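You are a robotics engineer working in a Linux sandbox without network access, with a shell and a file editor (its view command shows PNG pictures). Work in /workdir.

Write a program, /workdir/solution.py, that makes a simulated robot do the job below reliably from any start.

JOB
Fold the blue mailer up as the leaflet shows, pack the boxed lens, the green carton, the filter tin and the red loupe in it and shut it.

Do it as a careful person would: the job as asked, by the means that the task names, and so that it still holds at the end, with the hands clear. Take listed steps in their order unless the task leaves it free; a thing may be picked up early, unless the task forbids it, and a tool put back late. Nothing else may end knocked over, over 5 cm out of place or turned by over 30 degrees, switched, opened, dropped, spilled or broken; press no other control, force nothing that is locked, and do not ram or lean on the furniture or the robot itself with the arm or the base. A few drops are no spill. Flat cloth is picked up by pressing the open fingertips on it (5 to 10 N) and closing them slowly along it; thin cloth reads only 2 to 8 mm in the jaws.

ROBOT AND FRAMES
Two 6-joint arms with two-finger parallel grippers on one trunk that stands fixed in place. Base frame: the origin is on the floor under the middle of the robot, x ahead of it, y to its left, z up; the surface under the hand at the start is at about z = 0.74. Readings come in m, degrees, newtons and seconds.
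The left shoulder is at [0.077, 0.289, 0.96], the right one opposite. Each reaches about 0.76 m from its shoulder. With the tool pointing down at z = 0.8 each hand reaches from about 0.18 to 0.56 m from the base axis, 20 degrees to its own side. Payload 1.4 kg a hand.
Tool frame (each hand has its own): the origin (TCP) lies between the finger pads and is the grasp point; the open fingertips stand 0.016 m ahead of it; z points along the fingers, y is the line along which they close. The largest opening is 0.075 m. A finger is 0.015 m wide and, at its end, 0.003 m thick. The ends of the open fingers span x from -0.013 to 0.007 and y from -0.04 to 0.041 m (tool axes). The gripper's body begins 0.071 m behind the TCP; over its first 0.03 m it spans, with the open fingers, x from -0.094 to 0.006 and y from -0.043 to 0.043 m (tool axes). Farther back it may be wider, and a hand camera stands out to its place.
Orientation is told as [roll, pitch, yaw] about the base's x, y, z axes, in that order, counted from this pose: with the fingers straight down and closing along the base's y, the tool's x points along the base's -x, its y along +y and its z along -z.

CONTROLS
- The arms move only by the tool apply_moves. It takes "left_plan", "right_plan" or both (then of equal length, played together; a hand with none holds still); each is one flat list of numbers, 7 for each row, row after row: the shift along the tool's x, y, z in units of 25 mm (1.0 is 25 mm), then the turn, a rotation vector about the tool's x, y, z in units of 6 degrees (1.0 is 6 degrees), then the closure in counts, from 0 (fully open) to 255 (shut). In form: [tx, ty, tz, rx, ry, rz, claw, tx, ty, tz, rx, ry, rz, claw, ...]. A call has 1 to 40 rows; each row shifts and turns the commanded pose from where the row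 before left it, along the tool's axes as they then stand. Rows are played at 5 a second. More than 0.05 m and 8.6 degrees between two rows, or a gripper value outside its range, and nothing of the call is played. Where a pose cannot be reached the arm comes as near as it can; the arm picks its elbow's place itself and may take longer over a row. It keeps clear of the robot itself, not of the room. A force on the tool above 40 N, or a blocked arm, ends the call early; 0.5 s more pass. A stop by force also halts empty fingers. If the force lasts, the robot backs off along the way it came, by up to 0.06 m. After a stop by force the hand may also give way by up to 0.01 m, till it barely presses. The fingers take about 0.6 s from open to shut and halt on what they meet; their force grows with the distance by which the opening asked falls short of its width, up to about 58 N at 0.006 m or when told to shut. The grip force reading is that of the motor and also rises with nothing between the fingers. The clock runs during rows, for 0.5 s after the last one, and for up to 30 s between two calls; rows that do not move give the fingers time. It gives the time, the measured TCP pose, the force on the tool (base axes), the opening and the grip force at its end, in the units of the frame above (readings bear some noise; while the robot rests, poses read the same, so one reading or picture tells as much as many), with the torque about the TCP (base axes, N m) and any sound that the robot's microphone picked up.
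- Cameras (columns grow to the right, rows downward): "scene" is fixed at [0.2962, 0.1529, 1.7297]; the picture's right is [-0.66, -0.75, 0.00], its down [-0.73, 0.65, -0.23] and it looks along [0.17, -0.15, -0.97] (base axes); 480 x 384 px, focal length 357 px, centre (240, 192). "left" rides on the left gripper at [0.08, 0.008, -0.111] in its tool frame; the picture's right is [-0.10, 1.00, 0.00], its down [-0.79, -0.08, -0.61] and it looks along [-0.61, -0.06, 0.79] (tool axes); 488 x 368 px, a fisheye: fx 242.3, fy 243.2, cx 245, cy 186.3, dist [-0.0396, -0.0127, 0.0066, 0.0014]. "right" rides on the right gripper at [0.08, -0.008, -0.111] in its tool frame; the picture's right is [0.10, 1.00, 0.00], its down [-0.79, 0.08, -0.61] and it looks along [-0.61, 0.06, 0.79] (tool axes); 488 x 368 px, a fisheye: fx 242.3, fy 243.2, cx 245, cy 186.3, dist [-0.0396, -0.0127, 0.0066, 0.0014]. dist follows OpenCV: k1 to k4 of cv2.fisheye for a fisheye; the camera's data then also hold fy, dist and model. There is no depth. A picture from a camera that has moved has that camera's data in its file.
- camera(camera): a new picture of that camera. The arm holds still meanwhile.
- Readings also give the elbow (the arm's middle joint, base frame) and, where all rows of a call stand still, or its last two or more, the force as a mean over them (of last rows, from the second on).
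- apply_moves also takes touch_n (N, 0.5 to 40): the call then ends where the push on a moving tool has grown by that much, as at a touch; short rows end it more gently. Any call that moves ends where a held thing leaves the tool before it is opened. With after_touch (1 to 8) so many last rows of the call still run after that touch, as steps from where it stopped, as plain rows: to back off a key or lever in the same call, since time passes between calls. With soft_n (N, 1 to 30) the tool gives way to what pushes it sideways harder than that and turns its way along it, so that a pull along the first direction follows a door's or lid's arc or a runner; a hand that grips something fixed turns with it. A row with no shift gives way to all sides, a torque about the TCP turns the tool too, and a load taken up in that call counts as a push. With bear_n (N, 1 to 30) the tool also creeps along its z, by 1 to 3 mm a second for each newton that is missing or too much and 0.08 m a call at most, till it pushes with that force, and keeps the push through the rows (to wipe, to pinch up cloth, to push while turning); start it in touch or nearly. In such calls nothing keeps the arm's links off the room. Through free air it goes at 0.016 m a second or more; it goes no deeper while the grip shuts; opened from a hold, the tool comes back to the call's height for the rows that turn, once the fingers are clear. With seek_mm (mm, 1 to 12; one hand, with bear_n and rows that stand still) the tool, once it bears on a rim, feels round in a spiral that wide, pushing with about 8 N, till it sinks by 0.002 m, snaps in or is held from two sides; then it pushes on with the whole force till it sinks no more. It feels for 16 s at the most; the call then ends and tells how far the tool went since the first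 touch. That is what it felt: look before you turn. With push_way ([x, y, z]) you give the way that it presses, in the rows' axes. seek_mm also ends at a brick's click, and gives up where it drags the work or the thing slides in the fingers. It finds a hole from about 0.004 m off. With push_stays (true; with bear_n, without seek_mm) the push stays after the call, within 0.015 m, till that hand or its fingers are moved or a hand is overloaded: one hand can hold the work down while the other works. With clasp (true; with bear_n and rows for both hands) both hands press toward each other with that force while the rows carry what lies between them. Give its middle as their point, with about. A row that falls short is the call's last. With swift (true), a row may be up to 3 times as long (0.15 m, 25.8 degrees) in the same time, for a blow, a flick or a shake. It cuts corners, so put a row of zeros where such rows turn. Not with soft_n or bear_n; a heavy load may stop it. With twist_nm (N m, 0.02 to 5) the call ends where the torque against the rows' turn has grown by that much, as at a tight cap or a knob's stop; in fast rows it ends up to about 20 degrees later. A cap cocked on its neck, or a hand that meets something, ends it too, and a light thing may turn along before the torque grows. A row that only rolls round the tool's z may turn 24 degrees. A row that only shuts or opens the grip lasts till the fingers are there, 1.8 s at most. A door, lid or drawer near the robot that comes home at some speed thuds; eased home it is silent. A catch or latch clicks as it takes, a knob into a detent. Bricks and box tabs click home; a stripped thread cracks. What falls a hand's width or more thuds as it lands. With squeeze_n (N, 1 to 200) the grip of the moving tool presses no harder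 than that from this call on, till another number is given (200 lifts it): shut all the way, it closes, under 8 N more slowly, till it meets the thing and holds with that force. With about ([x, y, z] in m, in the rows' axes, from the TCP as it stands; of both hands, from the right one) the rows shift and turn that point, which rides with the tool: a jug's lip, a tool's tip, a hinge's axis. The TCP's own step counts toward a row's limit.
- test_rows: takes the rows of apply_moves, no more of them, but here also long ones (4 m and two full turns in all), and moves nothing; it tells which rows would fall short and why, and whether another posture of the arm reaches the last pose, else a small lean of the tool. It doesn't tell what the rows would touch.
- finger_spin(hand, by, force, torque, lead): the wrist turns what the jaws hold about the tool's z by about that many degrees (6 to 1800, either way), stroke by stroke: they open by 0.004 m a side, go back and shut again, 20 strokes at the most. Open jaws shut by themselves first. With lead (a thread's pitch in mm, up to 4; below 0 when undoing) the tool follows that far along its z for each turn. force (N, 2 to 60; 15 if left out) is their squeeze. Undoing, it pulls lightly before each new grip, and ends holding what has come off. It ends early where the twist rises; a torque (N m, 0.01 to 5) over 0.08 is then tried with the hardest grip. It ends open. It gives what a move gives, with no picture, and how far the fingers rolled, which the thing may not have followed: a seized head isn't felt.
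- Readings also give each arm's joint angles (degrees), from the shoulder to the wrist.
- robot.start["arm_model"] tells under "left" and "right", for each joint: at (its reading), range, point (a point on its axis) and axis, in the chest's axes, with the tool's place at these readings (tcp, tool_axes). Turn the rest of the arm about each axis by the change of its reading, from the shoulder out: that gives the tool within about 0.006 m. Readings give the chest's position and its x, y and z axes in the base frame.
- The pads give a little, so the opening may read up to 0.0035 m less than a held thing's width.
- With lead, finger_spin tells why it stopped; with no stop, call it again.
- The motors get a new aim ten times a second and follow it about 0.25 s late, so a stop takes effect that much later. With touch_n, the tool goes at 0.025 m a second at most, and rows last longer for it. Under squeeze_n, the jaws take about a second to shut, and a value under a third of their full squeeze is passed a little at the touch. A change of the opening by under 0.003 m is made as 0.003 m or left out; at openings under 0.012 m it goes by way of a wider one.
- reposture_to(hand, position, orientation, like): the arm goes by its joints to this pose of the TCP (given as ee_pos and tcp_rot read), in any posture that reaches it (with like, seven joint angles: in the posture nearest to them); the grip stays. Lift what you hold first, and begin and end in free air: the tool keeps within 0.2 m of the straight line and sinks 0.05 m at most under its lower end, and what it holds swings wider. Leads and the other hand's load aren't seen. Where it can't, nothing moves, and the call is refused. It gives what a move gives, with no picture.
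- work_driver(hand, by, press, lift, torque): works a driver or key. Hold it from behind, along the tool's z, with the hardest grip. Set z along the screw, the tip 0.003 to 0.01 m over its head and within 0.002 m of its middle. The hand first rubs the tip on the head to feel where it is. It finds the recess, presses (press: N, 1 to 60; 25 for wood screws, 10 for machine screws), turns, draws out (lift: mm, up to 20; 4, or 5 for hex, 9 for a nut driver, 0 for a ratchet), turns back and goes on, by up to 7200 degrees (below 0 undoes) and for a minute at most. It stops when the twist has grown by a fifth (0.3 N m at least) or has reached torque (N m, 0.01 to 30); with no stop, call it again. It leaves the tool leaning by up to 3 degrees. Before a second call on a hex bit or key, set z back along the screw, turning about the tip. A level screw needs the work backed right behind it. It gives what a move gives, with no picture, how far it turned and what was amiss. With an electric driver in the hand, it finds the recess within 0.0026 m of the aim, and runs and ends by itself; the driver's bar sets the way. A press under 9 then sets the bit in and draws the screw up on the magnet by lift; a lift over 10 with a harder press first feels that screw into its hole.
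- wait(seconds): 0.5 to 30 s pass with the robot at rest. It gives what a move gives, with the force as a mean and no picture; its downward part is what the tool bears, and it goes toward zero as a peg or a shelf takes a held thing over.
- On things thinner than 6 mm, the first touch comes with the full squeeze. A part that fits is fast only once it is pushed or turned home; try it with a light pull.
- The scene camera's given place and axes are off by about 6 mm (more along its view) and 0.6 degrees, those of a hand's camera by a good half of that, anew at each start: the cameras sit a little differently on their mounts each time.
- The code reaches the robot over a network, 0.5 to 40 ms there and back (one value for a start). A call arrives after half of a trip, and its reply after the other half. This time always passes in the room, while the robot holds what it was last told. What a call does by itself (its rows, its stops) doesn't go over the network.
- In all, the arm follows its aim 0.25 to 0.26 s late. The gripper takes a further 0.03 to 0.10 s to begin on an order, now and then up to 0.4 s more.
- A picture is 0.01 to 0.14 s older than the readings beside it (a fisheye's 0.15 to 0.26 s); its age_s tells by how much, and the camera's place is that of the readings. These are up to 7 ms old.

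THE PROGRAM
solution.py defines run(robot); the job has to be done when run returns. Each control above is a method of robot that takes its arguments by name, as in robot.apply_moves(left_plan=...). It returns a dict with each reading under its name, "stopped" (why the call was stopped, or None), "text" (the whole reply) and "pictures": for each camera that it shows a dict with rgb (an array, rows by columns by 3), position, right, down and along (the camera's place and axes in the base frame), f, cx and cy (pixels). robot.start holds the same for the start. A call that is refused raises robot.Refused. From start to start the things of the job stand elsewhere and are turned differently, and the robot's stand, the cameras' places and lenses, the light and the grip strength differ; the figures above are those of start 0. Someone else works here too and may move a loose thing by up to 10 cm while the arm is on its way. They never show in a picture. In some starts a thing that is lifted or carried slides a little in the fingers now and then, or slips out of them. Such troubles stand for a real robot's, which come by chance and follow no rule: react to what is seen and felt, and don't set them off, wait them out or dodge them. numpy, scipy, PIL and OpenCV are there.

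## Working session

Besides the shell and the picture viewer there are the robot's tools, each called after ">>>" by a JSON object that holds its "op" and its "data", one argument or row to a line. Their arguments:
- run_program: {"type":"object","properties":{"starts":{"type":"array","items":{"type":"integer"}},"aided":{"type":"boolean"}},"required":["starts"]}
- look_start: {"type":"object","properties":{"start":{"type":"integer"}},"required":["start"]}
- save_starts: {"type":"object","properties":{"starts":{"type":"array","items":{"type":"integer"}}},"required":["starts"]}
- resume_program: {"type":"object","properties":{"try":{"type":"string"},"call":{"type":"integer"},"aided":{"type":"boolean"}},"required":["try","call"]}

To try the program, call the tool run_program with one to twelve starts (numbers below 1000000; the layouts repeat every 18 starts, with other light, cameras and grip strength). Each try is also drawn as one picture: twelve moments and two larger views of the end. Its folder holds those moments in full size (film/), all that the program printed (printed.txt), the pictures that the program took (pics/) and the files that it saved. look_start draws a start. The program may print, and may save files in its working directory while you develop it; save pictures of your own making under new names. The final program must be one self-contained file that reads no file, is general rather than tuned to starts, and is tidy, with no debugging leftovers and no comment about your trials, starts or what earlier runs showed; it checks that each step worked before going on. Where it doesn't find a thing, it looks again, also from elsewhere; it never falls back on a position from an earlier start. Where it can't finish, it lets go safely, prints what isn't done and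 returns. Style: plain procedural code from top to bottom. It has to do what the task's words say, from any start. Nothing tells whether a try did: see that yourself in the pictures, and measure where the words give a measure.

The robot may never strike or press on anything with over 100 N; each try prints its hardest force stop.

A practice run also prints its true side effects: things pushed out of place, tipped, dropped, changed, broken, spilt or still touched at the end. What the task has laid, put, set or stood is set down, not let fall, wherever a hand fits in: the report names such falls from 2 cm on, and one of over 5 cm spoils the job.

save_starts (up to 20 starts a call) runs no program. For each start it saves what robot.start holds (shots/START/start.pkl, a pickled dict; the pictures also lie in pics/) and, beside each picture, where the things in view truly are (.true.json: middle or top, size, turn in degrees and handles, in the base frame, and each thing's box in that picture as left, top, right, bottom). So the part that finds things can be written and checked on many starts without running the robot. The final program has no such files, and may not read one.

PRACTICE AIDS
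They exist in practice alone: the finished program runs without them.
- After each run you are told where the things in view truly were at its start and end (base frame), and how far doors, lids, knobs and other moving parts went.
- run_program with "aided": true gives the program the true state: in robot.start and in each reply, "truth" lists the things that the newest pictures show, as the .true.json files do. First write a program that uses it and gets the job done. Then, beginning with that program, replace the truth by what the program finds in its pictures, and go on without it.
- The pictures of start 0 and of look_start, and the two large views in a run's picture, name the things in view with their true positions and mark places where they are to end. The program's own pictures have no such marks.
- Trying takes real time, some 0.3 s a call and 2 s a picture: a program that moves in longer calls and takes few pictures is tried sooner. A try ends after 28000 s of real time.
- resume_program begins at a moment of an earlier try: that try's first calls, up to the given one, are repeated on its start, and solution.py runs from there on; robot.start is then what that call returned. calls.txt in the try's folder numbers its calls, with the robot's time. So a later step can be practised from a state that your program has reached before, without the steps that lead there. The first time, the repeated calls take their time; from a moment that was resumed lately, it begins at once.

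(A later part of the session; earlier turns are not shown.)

```bash
cd /workdir && wc -l src/*.py && cat solution.py && cat dev/seq.py | head -80 && ls runs | tail -5
```

```text
  192 src/a_arm.py
  102 src/b_blank.py
  273 src/c_move.py
  247 src/d_see.py
   60 src/d_spot.py
  116 src/e_start.py
  107 src/e_tpush.py
  444 src/f_fold.py
  223 src/g_pack.py
   70 src/h_job.py
 1834 total
exec(open('/workdir/dev/seq.py').read())
def run(robot): go(robot,('110_start40','CreasRightSide'),last='LockLeftSide')
exec(open('/workdir/dev/h.py').read())
def tagof(what): return ''.join(w[:5].title() for w in what.replace("'s","").split() if w not in('the','into','away','blue','boxed','green','filter','red'))
def failed(e):
    import traceback
    tb=' < '.join(f'{f.name}:{f.lineno}' for f in traceback.extract_tb(e.__traceback__)[:0:-1])
    msg=f'TIP retry {D.tag} call {D.n}: {e} | {tb}'
    if D.dry: print(msg)
    else: log(msg,*(f"{h.name[0]}:{np.round(fingertip(h))} g{read_gap(h):.0f}" for h in world.hands.values() if world.box),state() if D.truth else '')
_demand=demand
def demand(c,t): D.dry or _demand(c,t)
_observe,_confirm,_find=observe,confirm,find_item
def observe(*a,**k):
    if not D.dry: return _observe(*a,**k)
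def confirm(*a,**k):
    if not D.dry: return _confirm(*a,**k)
def hook(tag): pass
def go(robot,keepfile=None,last=None,first=None,pre=None,once=False):
    with session(robot,keepfile=keepfile) as (L,R):
        vars(world).setdefault('packed',[])
        for h in(L,R): h.letter=h.name[0].upper()
        if world.box: world.box={**dict.fromkeys(PANELS,0),**world.box}
        if pre: pre()
        T=list_steps();tags=[tagof(t[0]) for t in T];i=tags.index(first) if first else tags.index(keepfile[1])+1 if keepfile else 0
        for tag,t in list(zip(tags,T))[i:tags.index(last)+1 if last else None]:
            D.tag=tag;hook(tag)
            if not attempt(t[0],1 if once else t[1],t[2]): log('TIP FAIL',tag);break
            keep(tag)
            if tag[:4] in('Pack','Shut') and D.truth and not D.dry: item_state()
113_start42
114_start42
115_start42
116_start40
117_start40
```

```bash
cd /workdir && cat dev/h.py && grep -n "note(\|log(\|snap(\|seen(\|found(\|failed(\|set_gauge\|state()\|D\.\|print(" src/*.py | cut -c1-220
```

```text
# dev harness: exec()s the parts of src/ into this namespace
import glob,pickle,json,sys,os,copy
sys.path.insert(0,'/workdir/dev')
for _f in sorted(glob.glob('/workdir/src/[a-y]_*.py')): exec(compile(open(_f).read(),_f,'exec'))
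import model as _m
np.set_printoptions(suppress=True,linewidth=200,precision=3)
D=SimpleNamespace(skip=False,fine=False,dry=False,n=0,truth={},pics=[],sounds=[],warn={},tag='')
def log(*a):
    if D.dry: return
    with open('log.txt','a') as f: print(*a,file=f)
class Spy:
    def __init__(s,r):
        s.r=r;s.start=r.start;s.Refused=getattr(r,'Refused',KeyError);s.eat(r.start)
    def eat(s,r):
        for t in r.get('truth',[]): D.truth[t['name'].replace('blue mailer ','')]=t
        for k in ('sound','sounds','heard'):
            if r.get(k): D.sounds.append(str(r[k]))
        D.sounds+=[l for l in r.get('text','').split('\n') if 'click' in l or 'thud' in l]
        odd=[l for l in r.get('text','').split('\n') if re.search('reach|short|near|stopp|limit|block|slower',l)]
        if odd: log('TIP ODD',D.n,' '.join(odd)[:260])
    def __getattr__(s,n):
        def f(**k):
            r=getattr(s.r,n)(**k);D.n+=1;s.eat(r)
            if n=='camera' and not D.dry: D.pics.append(dict(n=D.n,tag=D.tag,cam=k['camera'],pic=r['pictures'][k['camera']],truth=r.get('truth'),reply={a:b for a,b in world.reply.items() if a not in('pictures','truth','text')},box=dict(world.box)))
            return r
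        return f
def true_angles(): return {n:D.truth[w]['now'] for n,w in _m.TRUE.items() if w in D.truth}
def true_box():
    if D.dry: return
    m=D.truth['blue mailer'];world.box.update(x=m['centre'][0],y=m['centre'][1],yaw=m['yaw'],**true_angles());true_items()
def state():
    if 'blue mailer' not in D.truth: return ''
    m=D.truth['blue mailer'];a=true_angles();old=getattr(D,'shown',{});a.update(X=m['centre'][0]*1000,Y=m['centre'][1]*1000,yaw=m['yaw'],tilt=m['tilt'])
    ch={k:v for k,v in a.items() if abs(v-old.get(k,0))>=1.5};D.shown={**old,**ch}
    return ' '.join(f'{k}={v:.0f}' for k,v in ch.items())
def note(hand,t='',finger=0):
    if D.dry: return
    F=box_frame(hand)[1].T@world.reply[hand.name+'_force']
    log('TIP',D.n,hand.name[0],t,np.round(fingertip(hand,finger)).astype(int),'F',np.round(F).astype(int),'g%.0f'%read_gap(hand),'o%.0f'%np.linalg.norm(world.reply[other(hand).name+'_force']),state(),*set(D.sounds));D.sounds=[]
def snap(*cams):
    for c in cams or ('scene',): world.robot.camera(camera=c)
def keep(name):
    if D.dry: return
    log('TIP == keep',name,'call',D.n,state())
    pickle.dump(dict(w={k:v for k,v in vars(world).items() if k not in('robot','reply')},n=D.n,truth=D.truth),open(f'keep_{name}.pkl','wb'))
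def old_cal(hand,B):
    hand.true=SimpleNamespace(at=B['at']-B['off'],range=B['rng'],points=B['pt'],axes=B['ax'],tcp=B['tcp'],R=B['R'],sag=B['sag'],mount_turn=B['mR'],mount_shift=B['mt']);hand.level=TABLE;take_over(hand)
def begin(robot,cal=None,keepfile=None):
    world.robot=Spy(robot);world.reply=robot.start;world.box={};world.far=0.6;world.items={};world.scene_error=np.zeros(6);world.clicks=0
    if keepfile:
        k=pickle.load(open(glob.glob(f'/workdir/runs/{keepfile[0]}*/keep_{keepfile[1]}.pkl')[0],'rb'));vars(world).update(k['w']);D.n=k['n'];D.truth={**k['truth'],**D.truth}
        for h in world.hands.values(): vars(h).setdefault('friction',FRICTION_BAND);vars(h).setdefault('level',TABLE+(0.0028 if keepfile[0]=='079' else 0));vars(h).setdefault('load',None);vars(h).setdefault('holds',None);h.force=h.force if len(h.force)==6 else wrench(h.force,h.aim[1]@TIP)
        if D.dry: D.truth=k['truth'];robot.sync()
        else: world.reply=world.robot.wait(seconds=0.5)
    else:
        world.hands={1:make_hand('left',1),-1:make_hand('right',-1)}
        if cal:
            B=pickle.load(open(f'/workdir/dev/{cal}.pkl','rb'))
            for h in world.hands.values(): old_cal(h,B[h.name])
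    if (cal or keepfile) and not hasattr(world.hands[1],'rest'): v=look('scene');[choose_rest(h,v) for h in world.hands.values()]
    return world.hands[1],world.hands[-1]
def finish():
    if not D.dry: pickle.dump(D.pics,open('pics.pkl','wb'))
    for k,v in D.warn.items(): print('  near',k,v)
def panel_points():
    if not hasattr(D,'pp'):
        D.pp={}
        for n,v in _m.PAN.items():
            P=np.array(v[3],np.float32);g=np.mgrid[P[:,0].min():P[:,0].max()+1:6,P[:,1].min():P[:,1].max()+1:6].reshape(2,-1).T
            e=np.vstack([np.linspace(a,b,int(np.linalg.norm(a-b)/4)+2) for a,b in zip(P,np.roll(P,1,0))])
            g=np.vstack([e]+[p for p in g if cv2.pointPolygonTest(P,tuple(map(float,p)),False)>0]);D.pp[n]=np.c_[g/1000,np.zeros(len(g))]
    F=_m.frames(world.box);R=rot(Z,world.box['yaw']);t=np.array([world.box['x'],world.box['y'],.7415])
    return {n:(P@F[n][0].T+F[n][1])@R.T+t for n,P in D.pp.items()}
_send=send
def send(hand,path,**k):
    if D.dry and world.box:
        from scipy.spatial import cKDTree
        o=other(hand);O=arm_balls(o,o.q,o.gap);q=hand.q;PP=panel_points();names=sum([[n]*len(P) for n,P in PP.items()],[]);T=cKDTree(np.vstack(list(PP.values())))
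        for p,R,gap,F in path:
            q,e=true_solve(hand,p,R,q);B=arm_balls(hand,q,gap);C=B[np.r_[2:11,13:len(B)]];d,i=T.query(C[:,:3]);d-=C[:,3]
            at=np.round(box_frame(hand)[1].T@(p+R@TIP-box_frame(hand)[0])*1000).astype(int)
            for key,v,lim in [('other',ball_gap(B,O)*1e3,20),('trunk',min(trunk_gap(hand,q),trunk_gap(hand,q+lead(hand,q,F)))*1e3,8),('cmdother',ball_gap(arm_balls(hand,q+lead(hand,q,F),gap),arm_balls(o,o.q+lead(o,o.q,o.force),o.gap))*1e3,10),('joint',joint_margin(hand.arm,q),4),('miss',-e*1e3,-1),('table',(C[:,2]-C[:,3]).min()*1e3-740,3),(names[i[d.argmin()]],d.min()*1e3,4)]:
                kk=(D.tag,hand.name[0],key)
                if v<lim and v<D.warn.get(kk,(1e9,))[0]: D.warn[kk]=(round(v),at)
    return _send(hand,path,**k)
class Fake:
    def __init__(s,n):
        s.start=pickle.load(open(f'/workdir/shots/{n}/start.pkl','rb'));s.r=dict(s.start,text='',stopped=None);D.dry=True
        s.start['truth']=json.load(open(f'/workdir/shots/{n}/pics/000_scene.true.json'))['things']
    def sync(s):
        for h in world.hands.values():
            p,R=chain(h.arm,h.q)[:2]
            s.r.update({h.name+'_ee_pos':p,h.name+'_tcp_rot':Rotation.from_matrix(R@DOWN).as_euler('xyz',degrees=True),h.name+'_gripper_width':max(h.gap,0.002),h.name+'_joint angles':np.insert(h.q,2,0)})
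        world.reply=s.r
    def apply_moves(s,**k): s.sync();return s.r
    def camera(s,camera): return dict(s.r,pictures=s.start['pictures'])
    def wait(s,seconds): return s.r
    def reposture_to(s,**k): s.sync();return s.r
def assume(**k):
    if D.dry: world.box.update(k)
def record(f):
    """run f in a dry run; returns the balls of every row"""
    global send
    out=[];s0=send
    def s1(hand,path,**k):
        q=hand.q
        for p,R,gap,F in path: q=true_solve(hand,p,R,q)[0];out.append(arm_balls(hand,q,gap))
        return _send(hand,path,**k)
    send=s1
    try: f()
    finally: send=s0
    return out
def best_hold(hand,path,cands,n=6,gap=0):
    from scipy.spatial import cKDTree
    P=np.vstack(path[::2]);res=[];PP=np.vstack(list(panel_points().values()));T=cKDTree(PP[PP[:,2]>.748])
    for place,tool in cands:
        m=mark(hand,place,tool,gap);q,e=true_solve(hand,*m[:2])
        if e>1e-3: continue
        B=arm_balls(hand,q,gap/1000);g=[ball_gap(B,P)*1e3-10,(T.query(B[:,:3])[0]-B[:,3]).min()*1e3+5,min(trunk_gap(B),trunk_gap(arm_balls(hand,q+lead(hand,q,wrench(-20*Z,m[1]@TIP)),gap/1000)))*1e3+3,joint_margin(hand.arm,q)*2,((B[:,2]-B[:,3])[np.r_[2:11,13:len(B)]].min()-.74)*1e3+20]
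        res.append((round(min(g)),place,tool,np.round(g)))
    for r in sorted(res,key=lambda r:-r[0])[:n]: print(*r)
from contextlib import contextmanager
@contextmanager
def session(robot,cal=None,keepfile=None):
    try: yield begin(robot,cal,keepfile)
    except Exception as e:
        import traceback
        tb=' < '.join(f'{f.name}:{f.lineno}' for f in traceback.extract_tb(e.__traceback__)[:1:-1])
        msg=f'TIP FAIL {type(e).__name__} {e} | {tb} | '+' '.join(l for l in world.reply.get('text','').split('\n') if 'reach' in l or 'short' in l)[:400]
        msg+=' '.join(f" {h.name[0]}:{np.round(fingertip(h))} F{world.reply[h.name+'_force']} q{np.round(h.q)}" for h in world.hands.values()) if world.box else ''
        log(msg,'' if D.dry else state());D.dry and print(msg)
    finally: finish()
def step(tag,f,*a,**k):
    D.tag=tag;f(*a);assume(**k);snap();true_box();keep(tag)

def true_items():
    for n in ITEMS:
        if n in D.truth: world.items[n]=(*D.truth[n]['centre'][:2],D.truth[n]['yaw'])
def item_state():
    o,A=box_frame(world.hands[1])
    log('TIP items',*[f"{n.split()[1]}{np.round(A.T@(np.array(D.truth[n]['centre'])-o)*1000).astype(int)} {wrap(D.truth[n]['yaw']-world.box['yaw'],180):.0f} t{D.truth[n]['tilt']}" for n in ITEMS if n in D.truth])

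def overlay(view,box,pose=None,k=2):
    o=cv2.resize(np.uint8(view.rgb),None,fx=k,fy=k,interpolation=cv2.INTER_CUBIC)
    for rim in card_rims(box,view.t): cv2.polylines(o,[np.int32((project(view,rim,pose)+.5)*k*16-8)],True,(255,255,0),1,cv2.LINE_AA,4)
    return o
def mont(ims,n=4,W=1440,path='/tmp/v.png'):
    w=W//n;h=int(w*ims[0].shape[0]/ims[0].shape[1]);ims=[cv2.resize(i,(w,h),interpolation=cv2.INTER_AREA) for i in ims];ims+=[ims[0]*0]*(-len(ims)%n)
    cv2.imwrite(path,np.vstack([np.hstack(ims[i:i+n]) for i in range(0,len(ims),n)])[...,::-1])
PIV={'front':(0,-59),'back':(0,59),'lid':(0,117.3),'tuck':(0,232),'fear':(90,-88.3),'bear':(90,88.3),'outer':(93,0),'top':(151.5,0),'inner':(158,0),'wing':(82,173)}
def true_state(T,fresh=None):
    """pose and angles in the true base frame"""
    m=T['blue mailer'];ang={n:T[w]['now'] for n,w in _m.TRUE.items() if w in T};P=panel_poses(dict(x=0,y=0,yaw=0,**ang));A=[[0,0]];B=[m['centre'][:2]]
    for n,w in _m.TRUE.items():
        if w in T and (fresh is None or w in fresh) and (n in('front','back','outerL','outerR') or abs(ang.get(PANELS[n].parent,0))+abs(ang.get(PANELS[PANELS[n].parent].parent,0))+abs(ang.get('back',0))*(n in('tuck','wingL','wingR'))<1):
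            p=PIV[n.rstrip('LR')];A.append((P[n][0]@[p[0]*(-1 if n[-1]=='L' else 1)/1e3,p[1]/1e3,0]+P[n][1])[:2]);B.append(T[w]['pivot'][:2])
    A=np.array(A);B=np.array(B);a=A-A.mean(0);b=B-B.mean(0)
    yaw=np.degrees(np.arctan2((a[:,0]*b[:,1]-a[:,1]*b[:,0]).sum(),(a*b).sum())) if len(A)>3 else m['yaw']
    yaw=m['yaw']+np.clip(wrap(yaw-m['yaw']),-.5,.5);c=(B.mean(0)-rot(Z,yaw)[:2,:2]@A.mean(0));c=m['centre'][:2]+np.clip(c-m['centre'][:2],-5e-4,5e-4)
    return dict(x=c[0],y=c[1],yaw=yaw,**ang)
def to_mine(x,y,yaw):
    d,s=getattr(world,'gauge',(0,np.zeros(2)));return (*(rot(Z,d)[:2,:2]@[x,y]+s),yaw+d)
def truth_box():
    b=true_state(D.truth,D.fresh);b['x'],b['y'],b['yaw']=to_mine(b['x'],b['y'],b['yaw']);return b
def set_gauge():
    if D.dry or not D.truth: return
    b=true_state(D.truth,D.fresh);d=wrap(world.box['yaw']-b['yaw']);world.gauge=(d,np.array([world.box['x'],world.box['y']])-rot(Z,d)[:2,:2]@[b['x'],b['y']])
    log('TIP gauge %.1f %.1f yaw %.2f far %.3f'%((world.box['x']-b['x'])*1e3,(world.box['y']-b['y'])*1e3,d,world.far))
def true_box():
    if not D.dry: world.box.update(truth_box());true_items()
def true_items():
    for n in ITEMS:
        if n in D.truth: world.items[n]=to_mine(*D.truth[n]['centre'][:2],D.truth[n]['yaw'])
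D.fresh=None
_look=look
def look(name):
    v=_look(name)
    if not D.dry:
        if D.pics[-1]['truth']: D.fresh={t['name'].replace('blue mailer ','') for t in D.pics[-1]['truth']}
        D.pics[-1].update(view={k:x for k,x in vars(v).items() if k not in('rgb','blue','free','votes')},free=np.packbits(v.free>0),gauge=getattr(world,'gauge',None),all=dict(D.truth),items=dict(world.items))
    return v
def snap(*cams):
    for c in cams or ('scene',): look(c)

def seen(box,share,fits):
    if D.dry or not D.pics[-1]['truth'] or not hasattr(world,'gauge'): return log('TIP seen %.2f'%share,*('%s=%.0f'%(k,v*(1000 if k in'xy' else 1)) for k,v in box.items() if k in('x','y','yaw','back','front')))
    b=truth_box();e={k:wrap(box.get(k,0)-v)*(1000 if k in'xy' else 1) for k,v in b.items()}
    log('TIP seen %.2f n%d'%(share,len(fits)),*('%s%+.1f'%(k,e[k]) for k in('x','y','yaw')),*('%s%+.0f(%.0f)'%(k,v,b[k]) for k,v in e.items() if k not in('x','y','yaw') and abs(v)>(4 if k in('back','front') else 12)))

def found(name,score,place,how=''):
    e=''
    if not D.dry and name in D.truth and hasattr(world,'gauge'):
        t=to_mine(*D.truth[name]['centre'][:2],D.truth[name]['yaw']);e='err %.0f %.0f %.0f'%((place[0]-t[0])*1e3,(place[1]-t[1])*1e3,0 if ITEMS[name].round else wrap(place[2]-t[2],180))
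    log('TIP found',how,name,'%.2f'%score,np.round(place,3),e)
src/c_move.py:133:        D.fine and note(hand, f'  lag {np.linalg.norm(lag) * 1e3:.0f} x{np.round(box_frame(hand)[1].T @ extra)}', -1)
src/c_move.py:213:        log('TIP resync', hand.name, round(before * 1e3), round(np.linalg.norm(read_pose(hand)[0] - chain(hand.arm, hand.q)[0]) * 1e3))
src/d_see.py:223:    seen(box, share, [])
src/d_see.py:235:    log('TIP confirm', panel, round((change * view.votes).sum()), round(np.abs(change).sum()))
src/d_spot.py:8:    logs = np.log((np.float32(colours) + 0.15) / 1.15)
src/e_start.py:49:        log('view', hits, round(share, 2), error)
src/e_start.py:76:    log('TIP cal', round(misfit, 2), [len(v) for v in views.values()], x[:3], x[3:9].round(1), x[63:69].round(1))
src/e_start.py:98:    log('TIP level', np.round(heights, 1), hand.friction.round(2))
src/e_start.py:112:    set_gauge()
src/e_start.py:114:    log('TIP scene', world.scene_error.round(1), hits, round(share, 2))
src/e_tpush.py:80:        log('TIP lag', np.round(lag * 1000, 1), np.round(fingertip(hand)[2], 1))
src/e_tpush.py:82:    note(hand, 'pushed')
src/e_tpush.py:92:        log('TIP off', round(off, 1), *(round(world.box[k], 3) for k in ('x', 'y', 'yaw')))
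src/e_tpush.py:103:            print(f"Pushing the mailer: {trouble}.")
src/e_tpush.py:104:            failed(trouble)
src/f_fold.py:18:    log('TIP pinch', round(read_gap(hand), 1))
src/f_fold.py:42:            note(hand, f'top {top} lift {lift} angle {angle:.0f} {held}', 1)
src/f_fold.py:75:    note(hand, 'left')
src/f_fold.py:85:    note(hand, stations[-1])
src/f_fold.py:98:    note(hand, 'lifted')
src/f_fold.py:124:    note(hand, 'pressed')
src/f_fold.py:192:    note(hand, 'carried')
src/f_fold.py:211:    note(hand, 'front')
src/f_fold.py:231:    note(hand, 'left')
src/f_fold.py:273:    note(hand, 'lid')
src/f_fold.py:301:    note(hand, 'creased')
src/f_fold.py:316:    note(hand, 'raised', -1)
src/f_fold.py:323:        note(hand, (u, z), -1)
src/f_fold.py:345:        note(hand, stations[-1], 1)
src/f_fold.py:348:    note(hand, 'palm', 1)
src/f_fold.py:379:        D.skip or lock_side(hand)
src/f_fold.py:404:    note(hand, 'turned')
src/f_fold.py:420:    note(hand, 'wrapped')
src/g_pack.py:26:        found(name, score, place)
src/g_pack.py:64:    if read_gap(hand) < 25 and not D.dry:
src/g_pack.py:74:    found(name, score, place, 'close')
src/g_pack.py:75:    if D.dry: score, place = 1, (x, y, yaw)
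src/g_pack.py:84:    note(hand, 'grip')
src/g_pack.py:86:    if not width - 6 < read_gap(hand) < width + 2.5 and not D.dry:
src/g_pack.py:90:    note(hand, 'lifted')
src/g_pack.py:117:    note(hand, 'set')
src/g_pack.py:125:    note(hand, 'out')
src/g_pack.py:140:    log('TIP', 'park', name, _, hand.name, heading, pitch, put[0], facing)
src/g_pack.py:164:    log('TIP', name, room, hand.name, heading, pitch)
src/g_pack.py:188:    log('TIP lid', world.box["lid"], [round(covers[k]) for k in (1, 46, 61, 70, 79, 85, 91)], state())
src/g_pack.py:201:        follow(hand, pose, most=2); note(hand, 'astride', 1)
src/g_pack.py:214:    glide(hand, over_lid(hand, -24, 60, -5, load=5), over_lid(hand, -24, 60, -5, load=10)); note(hand, 'pressed', 1)
src/g_pack.py:220:        glide(hand, over_lid(hand, -24, z, -5, load=load)); note(hand, 'off', 1)
src/h_job.py:24:            print(f"Trying to {what}: {trouble}.")
src/h_job.py:25:            failed(trouble)
src/h_job.py:70:    print("Not done: " + ", ".join(step[0] for step in steps) + "." if steps else "The mailer is folded, packed and shut.")
```

```bash
cd /workdir && cat src/a_arm.py src/b_blank.py
```

```text
import heapq
import itertools
import re
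from contextlib import suppress
from functools import lru_cache, partial
from types import SimpleNamespace

import cv2
import numpy as np
from scipy.ndimage import map_coordinates
from scipy.optimize import least_squares
from scipy.spatial import cKDTree
from scipy.spatial.distance import cdist
from scipy.spatial.transform import Rotation

TABLE = 0.74
OPEN = 75           # mm between the open fingers
X, Y, Z = np.eye(3)
DOWN = np.diag([-1.0, 1.0, -1.0])
SHOULDERS = np.array([[0.07, side * 0.295, z, 0.08] for side in (1, -1) for z in (0.9, 0.96)])
JOINTS = [0, 1, 3, 4, 5, 6]
world = SimpleNamespace()


class Trouble(Exception):
    """A step did not go as planned."""


def demand(condition, trouble):
    if not condition:
        raise Trouble(trouble)


# ---------------------------------------------------------------- geometry

def rot(axis, degrees):
    x, y, z = axis
    c, s = np.cos(np.radians(degrees)), np.sin(np.radians(degrees))
    k = 1 - c
    return np.array([[c + x * x * k, x * y * k - z * s, x * z * k + y * s],
                     [y * x * k + z * s, c + y * y * k, y * z * k - x * s],
                     [z * x * k - y * s, z * y * k + x * s, c + z * z * k]])


def rotvec(R):
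    return Rotation.from_matrix(R).as_rotvec()


def from_rotvec(v):
    return Rotation.from_rotvec(v).as_matrix()


def polar(radius, degrees):
    return radius * np.cos(np.radians(degrees)), radius * np.sin(np.radians(degrees))


def wrap(degrees, period=360):
    return (degrees + period / 2) % period - period / 2


def between(a, b, share):
    """The pose that lies this share of the way from pose a to pose b."""
    return a[0] + (b[0] - a[0]) * share, a[1] @ from_rotvec(rotvec(a[1].T @ b[1]) * share)


def steps(a, b, length, degrees):
    """How many steps of this length and turn lead from pose a to pose b."""
    turn = np.degrees(np.linalg.norm(rotvec(a[1].T @ b[1])))
    return int(np.ceil(max(np.linalg.norm(b[0] - a[0]) / length, turn / degrees, 1)))


# ---------------------------------------------------------------- arm model

def read_arm(start, name):
    model, chest = start["arm_model"][name], np.array(start["chest position"])
    axes, limits = np.array(model["axis"])[JOINTS], np.array(model["range"])[JOINTS]
    limits[2, 0] = 24       # with a straighter elbow the arm reaches no farther
    return SimpleNamespace(
        at=np.array(model["at"])[JOINTS], range=limits,
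        points=np.array(model["point"])[JOINTS] + chest, axes=axes / np.linalg.norm(axes, axis=1)[:, None],
        tcp=np.array(model["tcp"]) + chest, R=Rotation.from_matrix(np.array(model["tool_axes"]).T).as_matrix())


def chain(arm, q):
    """TCP position and axes, Jacobian and joint places at these joint angles."""
    R, t, points, axes = np.eye(3), np.zeros(3), [], []
    for point, axis, angle in zip(arm.points, arm.axes, q - arm.at):
        points.append(R @ point + t)
        axes.append(R @ axis)
        r = rot(axis, angle)
        t, R = t + R @ (point - r @ point), R @ r
    p, points, axes = R @ arm.tcp + t, np.array(points), np.array(axes)
    return p, R @ arm.R, np.vstack([np.cross(axes, p - points).T, axes.T]), points


def solve(arm, p, R, q=None):
    """Joint angles for a TCP pose, and by how much they miss it."""
    if q is None:
        wrist, elbow = p - 0.19 * R[:, 2] - arm.points[0], arm.points[3] - arm.points[0]
        swing = np.degrees(np.arctan2(wrist[1], wrist[0]) - np.arctan2(elbow[1], elbow[0]))
        q = np.array([arm.at[0] + swing * arm.axes[0][2], 45, 90, 40, 90, 0])
        x = chain(arm, q)[1].T @ R[:, 0]
        q[5] = np.clip(np.degrees(np.arctan2(x[1], x[0])) * np.sign(arm.axes[5] @ arm.R[:, 2]), -117, 117)
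    for _ in range(40):
        p0, R0, J, _ = chain(arm, q)
        error = np.r_[p - p0, 0.2 * rotvec(R @ R0.T)]
        if np.linalg.norm(error) < 2e-5:
            break
        J[3:] *= 0.2
        change = np.degrees(np.linalg.solve(J.T @ J + 1e-5 * np.eye(6), J.T @ error))
        q = np.clip(q + change * min(1, 25 / np.abs(change).max()), *arm.range.T)
    return q, np.linalg.norm(error)


def joint_margin(arm, q):
    return np.minimum(q - arm.range[:, 0], arm.range[:, 1] - q).min()


def weight_torques(arm, q):
    p, R, J, joints = chain(arm, q)
    centres = (joints[1:3].mean(0), joints[2:4].mean(0), joints[4], p - R @ [0.04, 0, 0.11])
    torques = np.zeros(6)
    for centre, mass, n in zip(centres, (1.0, 0.9, 0.4, 0.75), (2, 3, 4, 6)):
        lever = centre - joints[:n]
        torques[:n] -= 9.81 * mass * (lever[:, 1] * J[3, :n] - lever[:, 0] * J[4, :n])
    return torques


# Spread of the terms of bent_arm: joint offsets, axis turns, link shifts, sag, camera mount, tool mount.
BEND_SPREAD = np.repeat([2, 0.5, 0.25, 3, 1, 0.1, 0.15, 0.5, 0.4, 3, 0.3, 1], [6, 3, 15, 3, 15, 1, 2, 3, 3, 3, 3, 3])


def bent_arm(arm, terms):
    """The arm as it truly is, given its deviations from the nominal model (degrees and mm)."""
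    turns = from_rotvec(np.cumsum(np.radians(terms[6:24].reshape(6, 3)), 0))
    links = np.diff(np.vstack([arm.points, arm.tcp]), axis=0)
    shifts = np.vstack([terms[24:42].reshape(6, 3), arm.R @ terms[57:60]]) / 1000
    places = np.cumsum(np.vstack([arm.points[0], np.einsum("nij,nj->ni", turns, links)]) + shifts, 0)
    return SimpleNamespace(
        at=arm.at - terms[:6], range=arm.range, points=places[:6], axes=np.einsum("nij,nj->ni", turns, arm.axes),
        tcp=places[6], R=turns[5] @ arm.R @ from_rotvec(np.radians(terms[54:57])),
        sag=terms[42:48] + [0, 0.06, 0.06, 0.7, 0.7, 0.7],
        mount_turn=from_rotvec(np.radians(terms[48:51])), mount_shift=terms[51:54] / 1000)


def true_pose(hand, q):
    return chain(hand.true, q + hand.true.sag * weight_torques(hand.arm, q))[:2]


def true_solve(hand, p, R, q=None):
    q, miss = solve(hand.true, p, R, q)
    return q - hand.true.sag * weight_torques(hand.arm, q), miss


def beads(a, b, radius, count):
    return [[*point, radius] for point in np.linspace(a, b, count)]


@lru_cache
def hand_balls(gap):
    """Balls (x, y, z, radius) that cover the gripper, in the tool frame."""
    balls = []
    for side in (-1, 1):
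        y = side * (gap * 500 + np.array([2, 4, 6, 5, 9, 7, 12, 9]))
        balls += [[3, y[0], 10, 4], [-1, y[1], 0, 7], [-5, y[2], -15, 10], [-20, y[3], -17, 8]]
        balls += beads([-6, y[4], -33], [-40, y[5], -35], 11, 3) + beads([-7, y[6], -52], [-68, y[7], -54], 13, 4)
    for y in (-31, 0, 31):
        balls += beads([-7, y, -78], [-81, y, -78], 15, 4)
    balls += beads([-44, 0, -110], [-44, 0, -165], 33, 3) + beads([0, 0, -135], [62, 0, -122], 11, 4)
    return np.array(balls + [[88, 0, -119, 22]]) / 1000


def arm_balls(hand, q, gap):
    """Balls that cover gripper, wrist and forearm, in the base frame."""
    p, R, _, joints = chain(hand.true, q)
    balls = hand_balls(gap)
    wrist = p + R @ [-0.044, 0, -0.166]
    arm = beads(joints[2], joints[3], 0.042, 7) + beads(joints[3], wrist, 0.042, 3)
    arm += beads(joints[4], joints[4] + 0.9 * (joints[4] - wrist), 0.042, 2)
    return np.vstack([np.c_[balls[:, :3] @ R.T + p, balls[:, 3]], arm])


def ball_gap(a, b):
    return (cdist(a[:, :3], b[:, :3]) - a[:, None, 3] - b[None, :, 3]).min()


def trunk_gap(hand, q):
    """How far the arm is from the trunk. The robot itself keeps a wider berth for the gripper, as if that were open."""
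    balls = arm_balls(hand, q, OPEN / 1000)
    balls[:34, 3] += 0.012
    outside = np.maximum(np.maximum([-0.2, -0.42, 0.5] - balls[:, :3], balls[:, :3] - [0.155, 0.42, 0.87]), 0)
    return min((np.linalg.norm(outside, axis=1) - balls[:, 3]).min(), ball_gap(balls, SHOULDERS))
# ---------------------------------------------------------------- the mailer

def arc(x, y, radius, first, last, count):
    return [np.add((x, y), polar(radius, angle)) for angle in np.linspace(first, last, count)]


def rim_points(corners, step):
    """Points (m) round a flat outline (mm), about this many mm apart."""
    corners = np.c_[np.array(corners), np.zeros(len(corners))]
    return np.vstack([np.linspace(a, b, int(np.linalg.norm(b - a) / step) + 1, endpoint=False)
                      for a, b in zip(corners, np.roll(corners, -1, 0))]) / 1000


def make_panels():
    """Each panel of the flat blank: its parent, a point and the axis of its crease, its outline (mm).

    The origin is the middle of the base, y points to the lid and x to the right.
    """
    panels = {
        "base": (None, (0, 0), X, [(-93, -59), (93, -59), (93, 59), (-93, 59)]),
        "front": ("base", (0, -59), -X, [(-90, -117), *arc(0, -117, 10.5, 180, 0, 7), (90, -117), (90, -59), (-90, -59)]),
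        "back": ("base", (0, 59), X, [(-90, 59), (90, 59), (90, 117), (-90, 117)]),
        "lid": ("back", (0, 117), X, [(-83, 117), (83, 117), (83, 232), (-83, 232)]),
        "tuck": ("lid", (0, 232), X, [(-78, 232), (78, 232), *arc(58, 263, 20, 0, 90, 5), *arc(-58, 263, 20, 90, 180, 5)]),
    }
    for sign, side in ((1, "R"), (-1, "L")):
        for name, parent, x, outline in (
                ("fear", "front", 90, [(90, -116), (121, -113), (145, -99), (145, -62), (90, -61)]),
                ("bear", "back", 90, [(90, 61), (145, 62), (145, 99), (121, 113), (90, 116)]),
                ("outer", "base", 93, [(93, -59.5), (151.5, -59.5), (151.5, 59.5), (93, 59.5)]),
                ("top", "outer" + side, 151.5, [(151.5, -57), (158, -57), (158, 57), (151.5, 57)]),
                ("inner", "top" + side, 158, [(158, -56), (215, -54), (215, 54), (158, 56)]),
                ("wing", "lid", 82, [(82, 120), (95, 123), (110, 134), (122, 150), (131, 167), (131, 209), (82, 225)])):
            panels[name + side] = (parent, (sign * x, 0), -sign * Y, [(sign * a, b) for a, b in outline][::sign])
    return {name: SimpleNamespace(parent=parent, pivot=np.array([*pivot, 0]) / 1000, axis=axis, rim=rim_points(outline, 5))
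            for name, (parent, pivot, axis, outline) in panels.items()}


PANELS = make_panels()


def panel_poses(box):
    """Axes and origin of each panel in the base frame, for a mailer at this place and with these fold angles."""
    poses = {}
    for name, panel in PANELS.items():
        if panel.parent is None:
            poses[name] = rot(Z, box["yaw"]), np.array([box["x"], box["y"], TABLE + 0.0015])
        else:
            (R, t), fold = poses[panel.parent], rot(panel.axis, box.get(name, 0))
            poses[name] = R @ fold, t + R @ (panel.pivot - fold @ panel.pivot)
    return poses


def card_points(box):
    """Points all over the card."""
    points = []
    for name, (R, t) in panel_poses(box).items():
        rim = PANELS[name].rim
        points += [(rim * share + rim.mean(0) * (1 - share)) @ R.T + t for share in (1, 0.75, 0.5, 0.25)]
    return np.vstack(points)


# ---------------------------------------------------------------- the things to pack

def disc(width, z, x=0, y=0):
    return np.c_[np.array(arc(x, y, width / 2, 0, 345, 24)), np.full(24, z)] / 1000


def patch(length, width, z, x=0, y=0):
    return np.array([(x + a * length / 2, y + b * width / 2, z) for a, b in ((1, 1), (-1, 1), (-1, -1), (1, -1))]) / 1000


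def make_item(size, place, pitch, sides, *top):
    """Size (mm), place in the mailer (mm to the left and to the back), the pitch of the hand that gets it there, and looks.

    The looks are the colour of the sides, then shapes on top with their colours, all as multiples of the table's colour.
    """
    round_ = size[0] == size[1]
    foot = disc(size[0], 0) if round_ else patch(*size[:2], 0)
    return SimpleNamespace(size=size, round=round_, outline=foot[:, :2], place=place, pitch=pitch,
                           layers=[(np.vstack([foot, top[0][0]]), sides), *top])


ITEMS = {
    "boxed lens": make_item((52, 36, 27), (32, 33), 43, (1.0, 0.95, 0.9), (patch(52, 36, 27), (1.65, 1.6, 1.5)),
                            (patch(52, 7, 27, 0, 14.5), (0.4, 1.0, 0.97)), (patch(24, 17, 27, 11, -2.5), (1.35, 1.3, 1.25)),
                            (disc(16, 27, -14, -2), (0.25, 0.25, 0.3)), (disc(10, 27, -14, -2), (0.85, 0.8, 1.35))),
    "green carton": make_item((56, 34, 22), (-31, 33), 43, (0.2, 0.68, 0.28), (patch(56, 34, 22), (0.43, 1.25, 0.6)),
                              (patch(48, 6, 22, 0, 5), (1.05, 1.6, 1.1)), (patch(32, 6, 22, 0, -9), (0.8, 1.4, 0.9))),
    "filter tin": make_item((45, 45, 20), (32, -17), 27, (0.9, 0.9, 0.9), (disc(45, 20), (1.3, 1.3, 1.3)),
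                            (disc(36, 20), (1.7, 0.88, 0.36))),
    "red loupe": make_item((38, 38, 28), (-30, -16), 27, (0.9, 0.35, 0.35), (disc(31, 28), (1.4, 0.42, 0.45)),
                           (disc(21, 28), (0.75, 0.76, 1.25))),
}


def item_points(name):
    """Points on the rim and the top of a thing."""
    item, (x, y, yaw) = ITEMS[name], world.items[name]
    rim = np.vstack(np.linspace(item.outline, np.roll(item.outline, 1, 0), 2 if item.round else 8))
    layers = [np.c_[rim * share, np.full(len(rim), item.size[2] * height / 1000)] for share, height in ((1, 0.4), (1, 1), (0.4, 1))]
    return np.vstack(layers) @ rot(Z, yaw).T + [x, y, TABLE]
```

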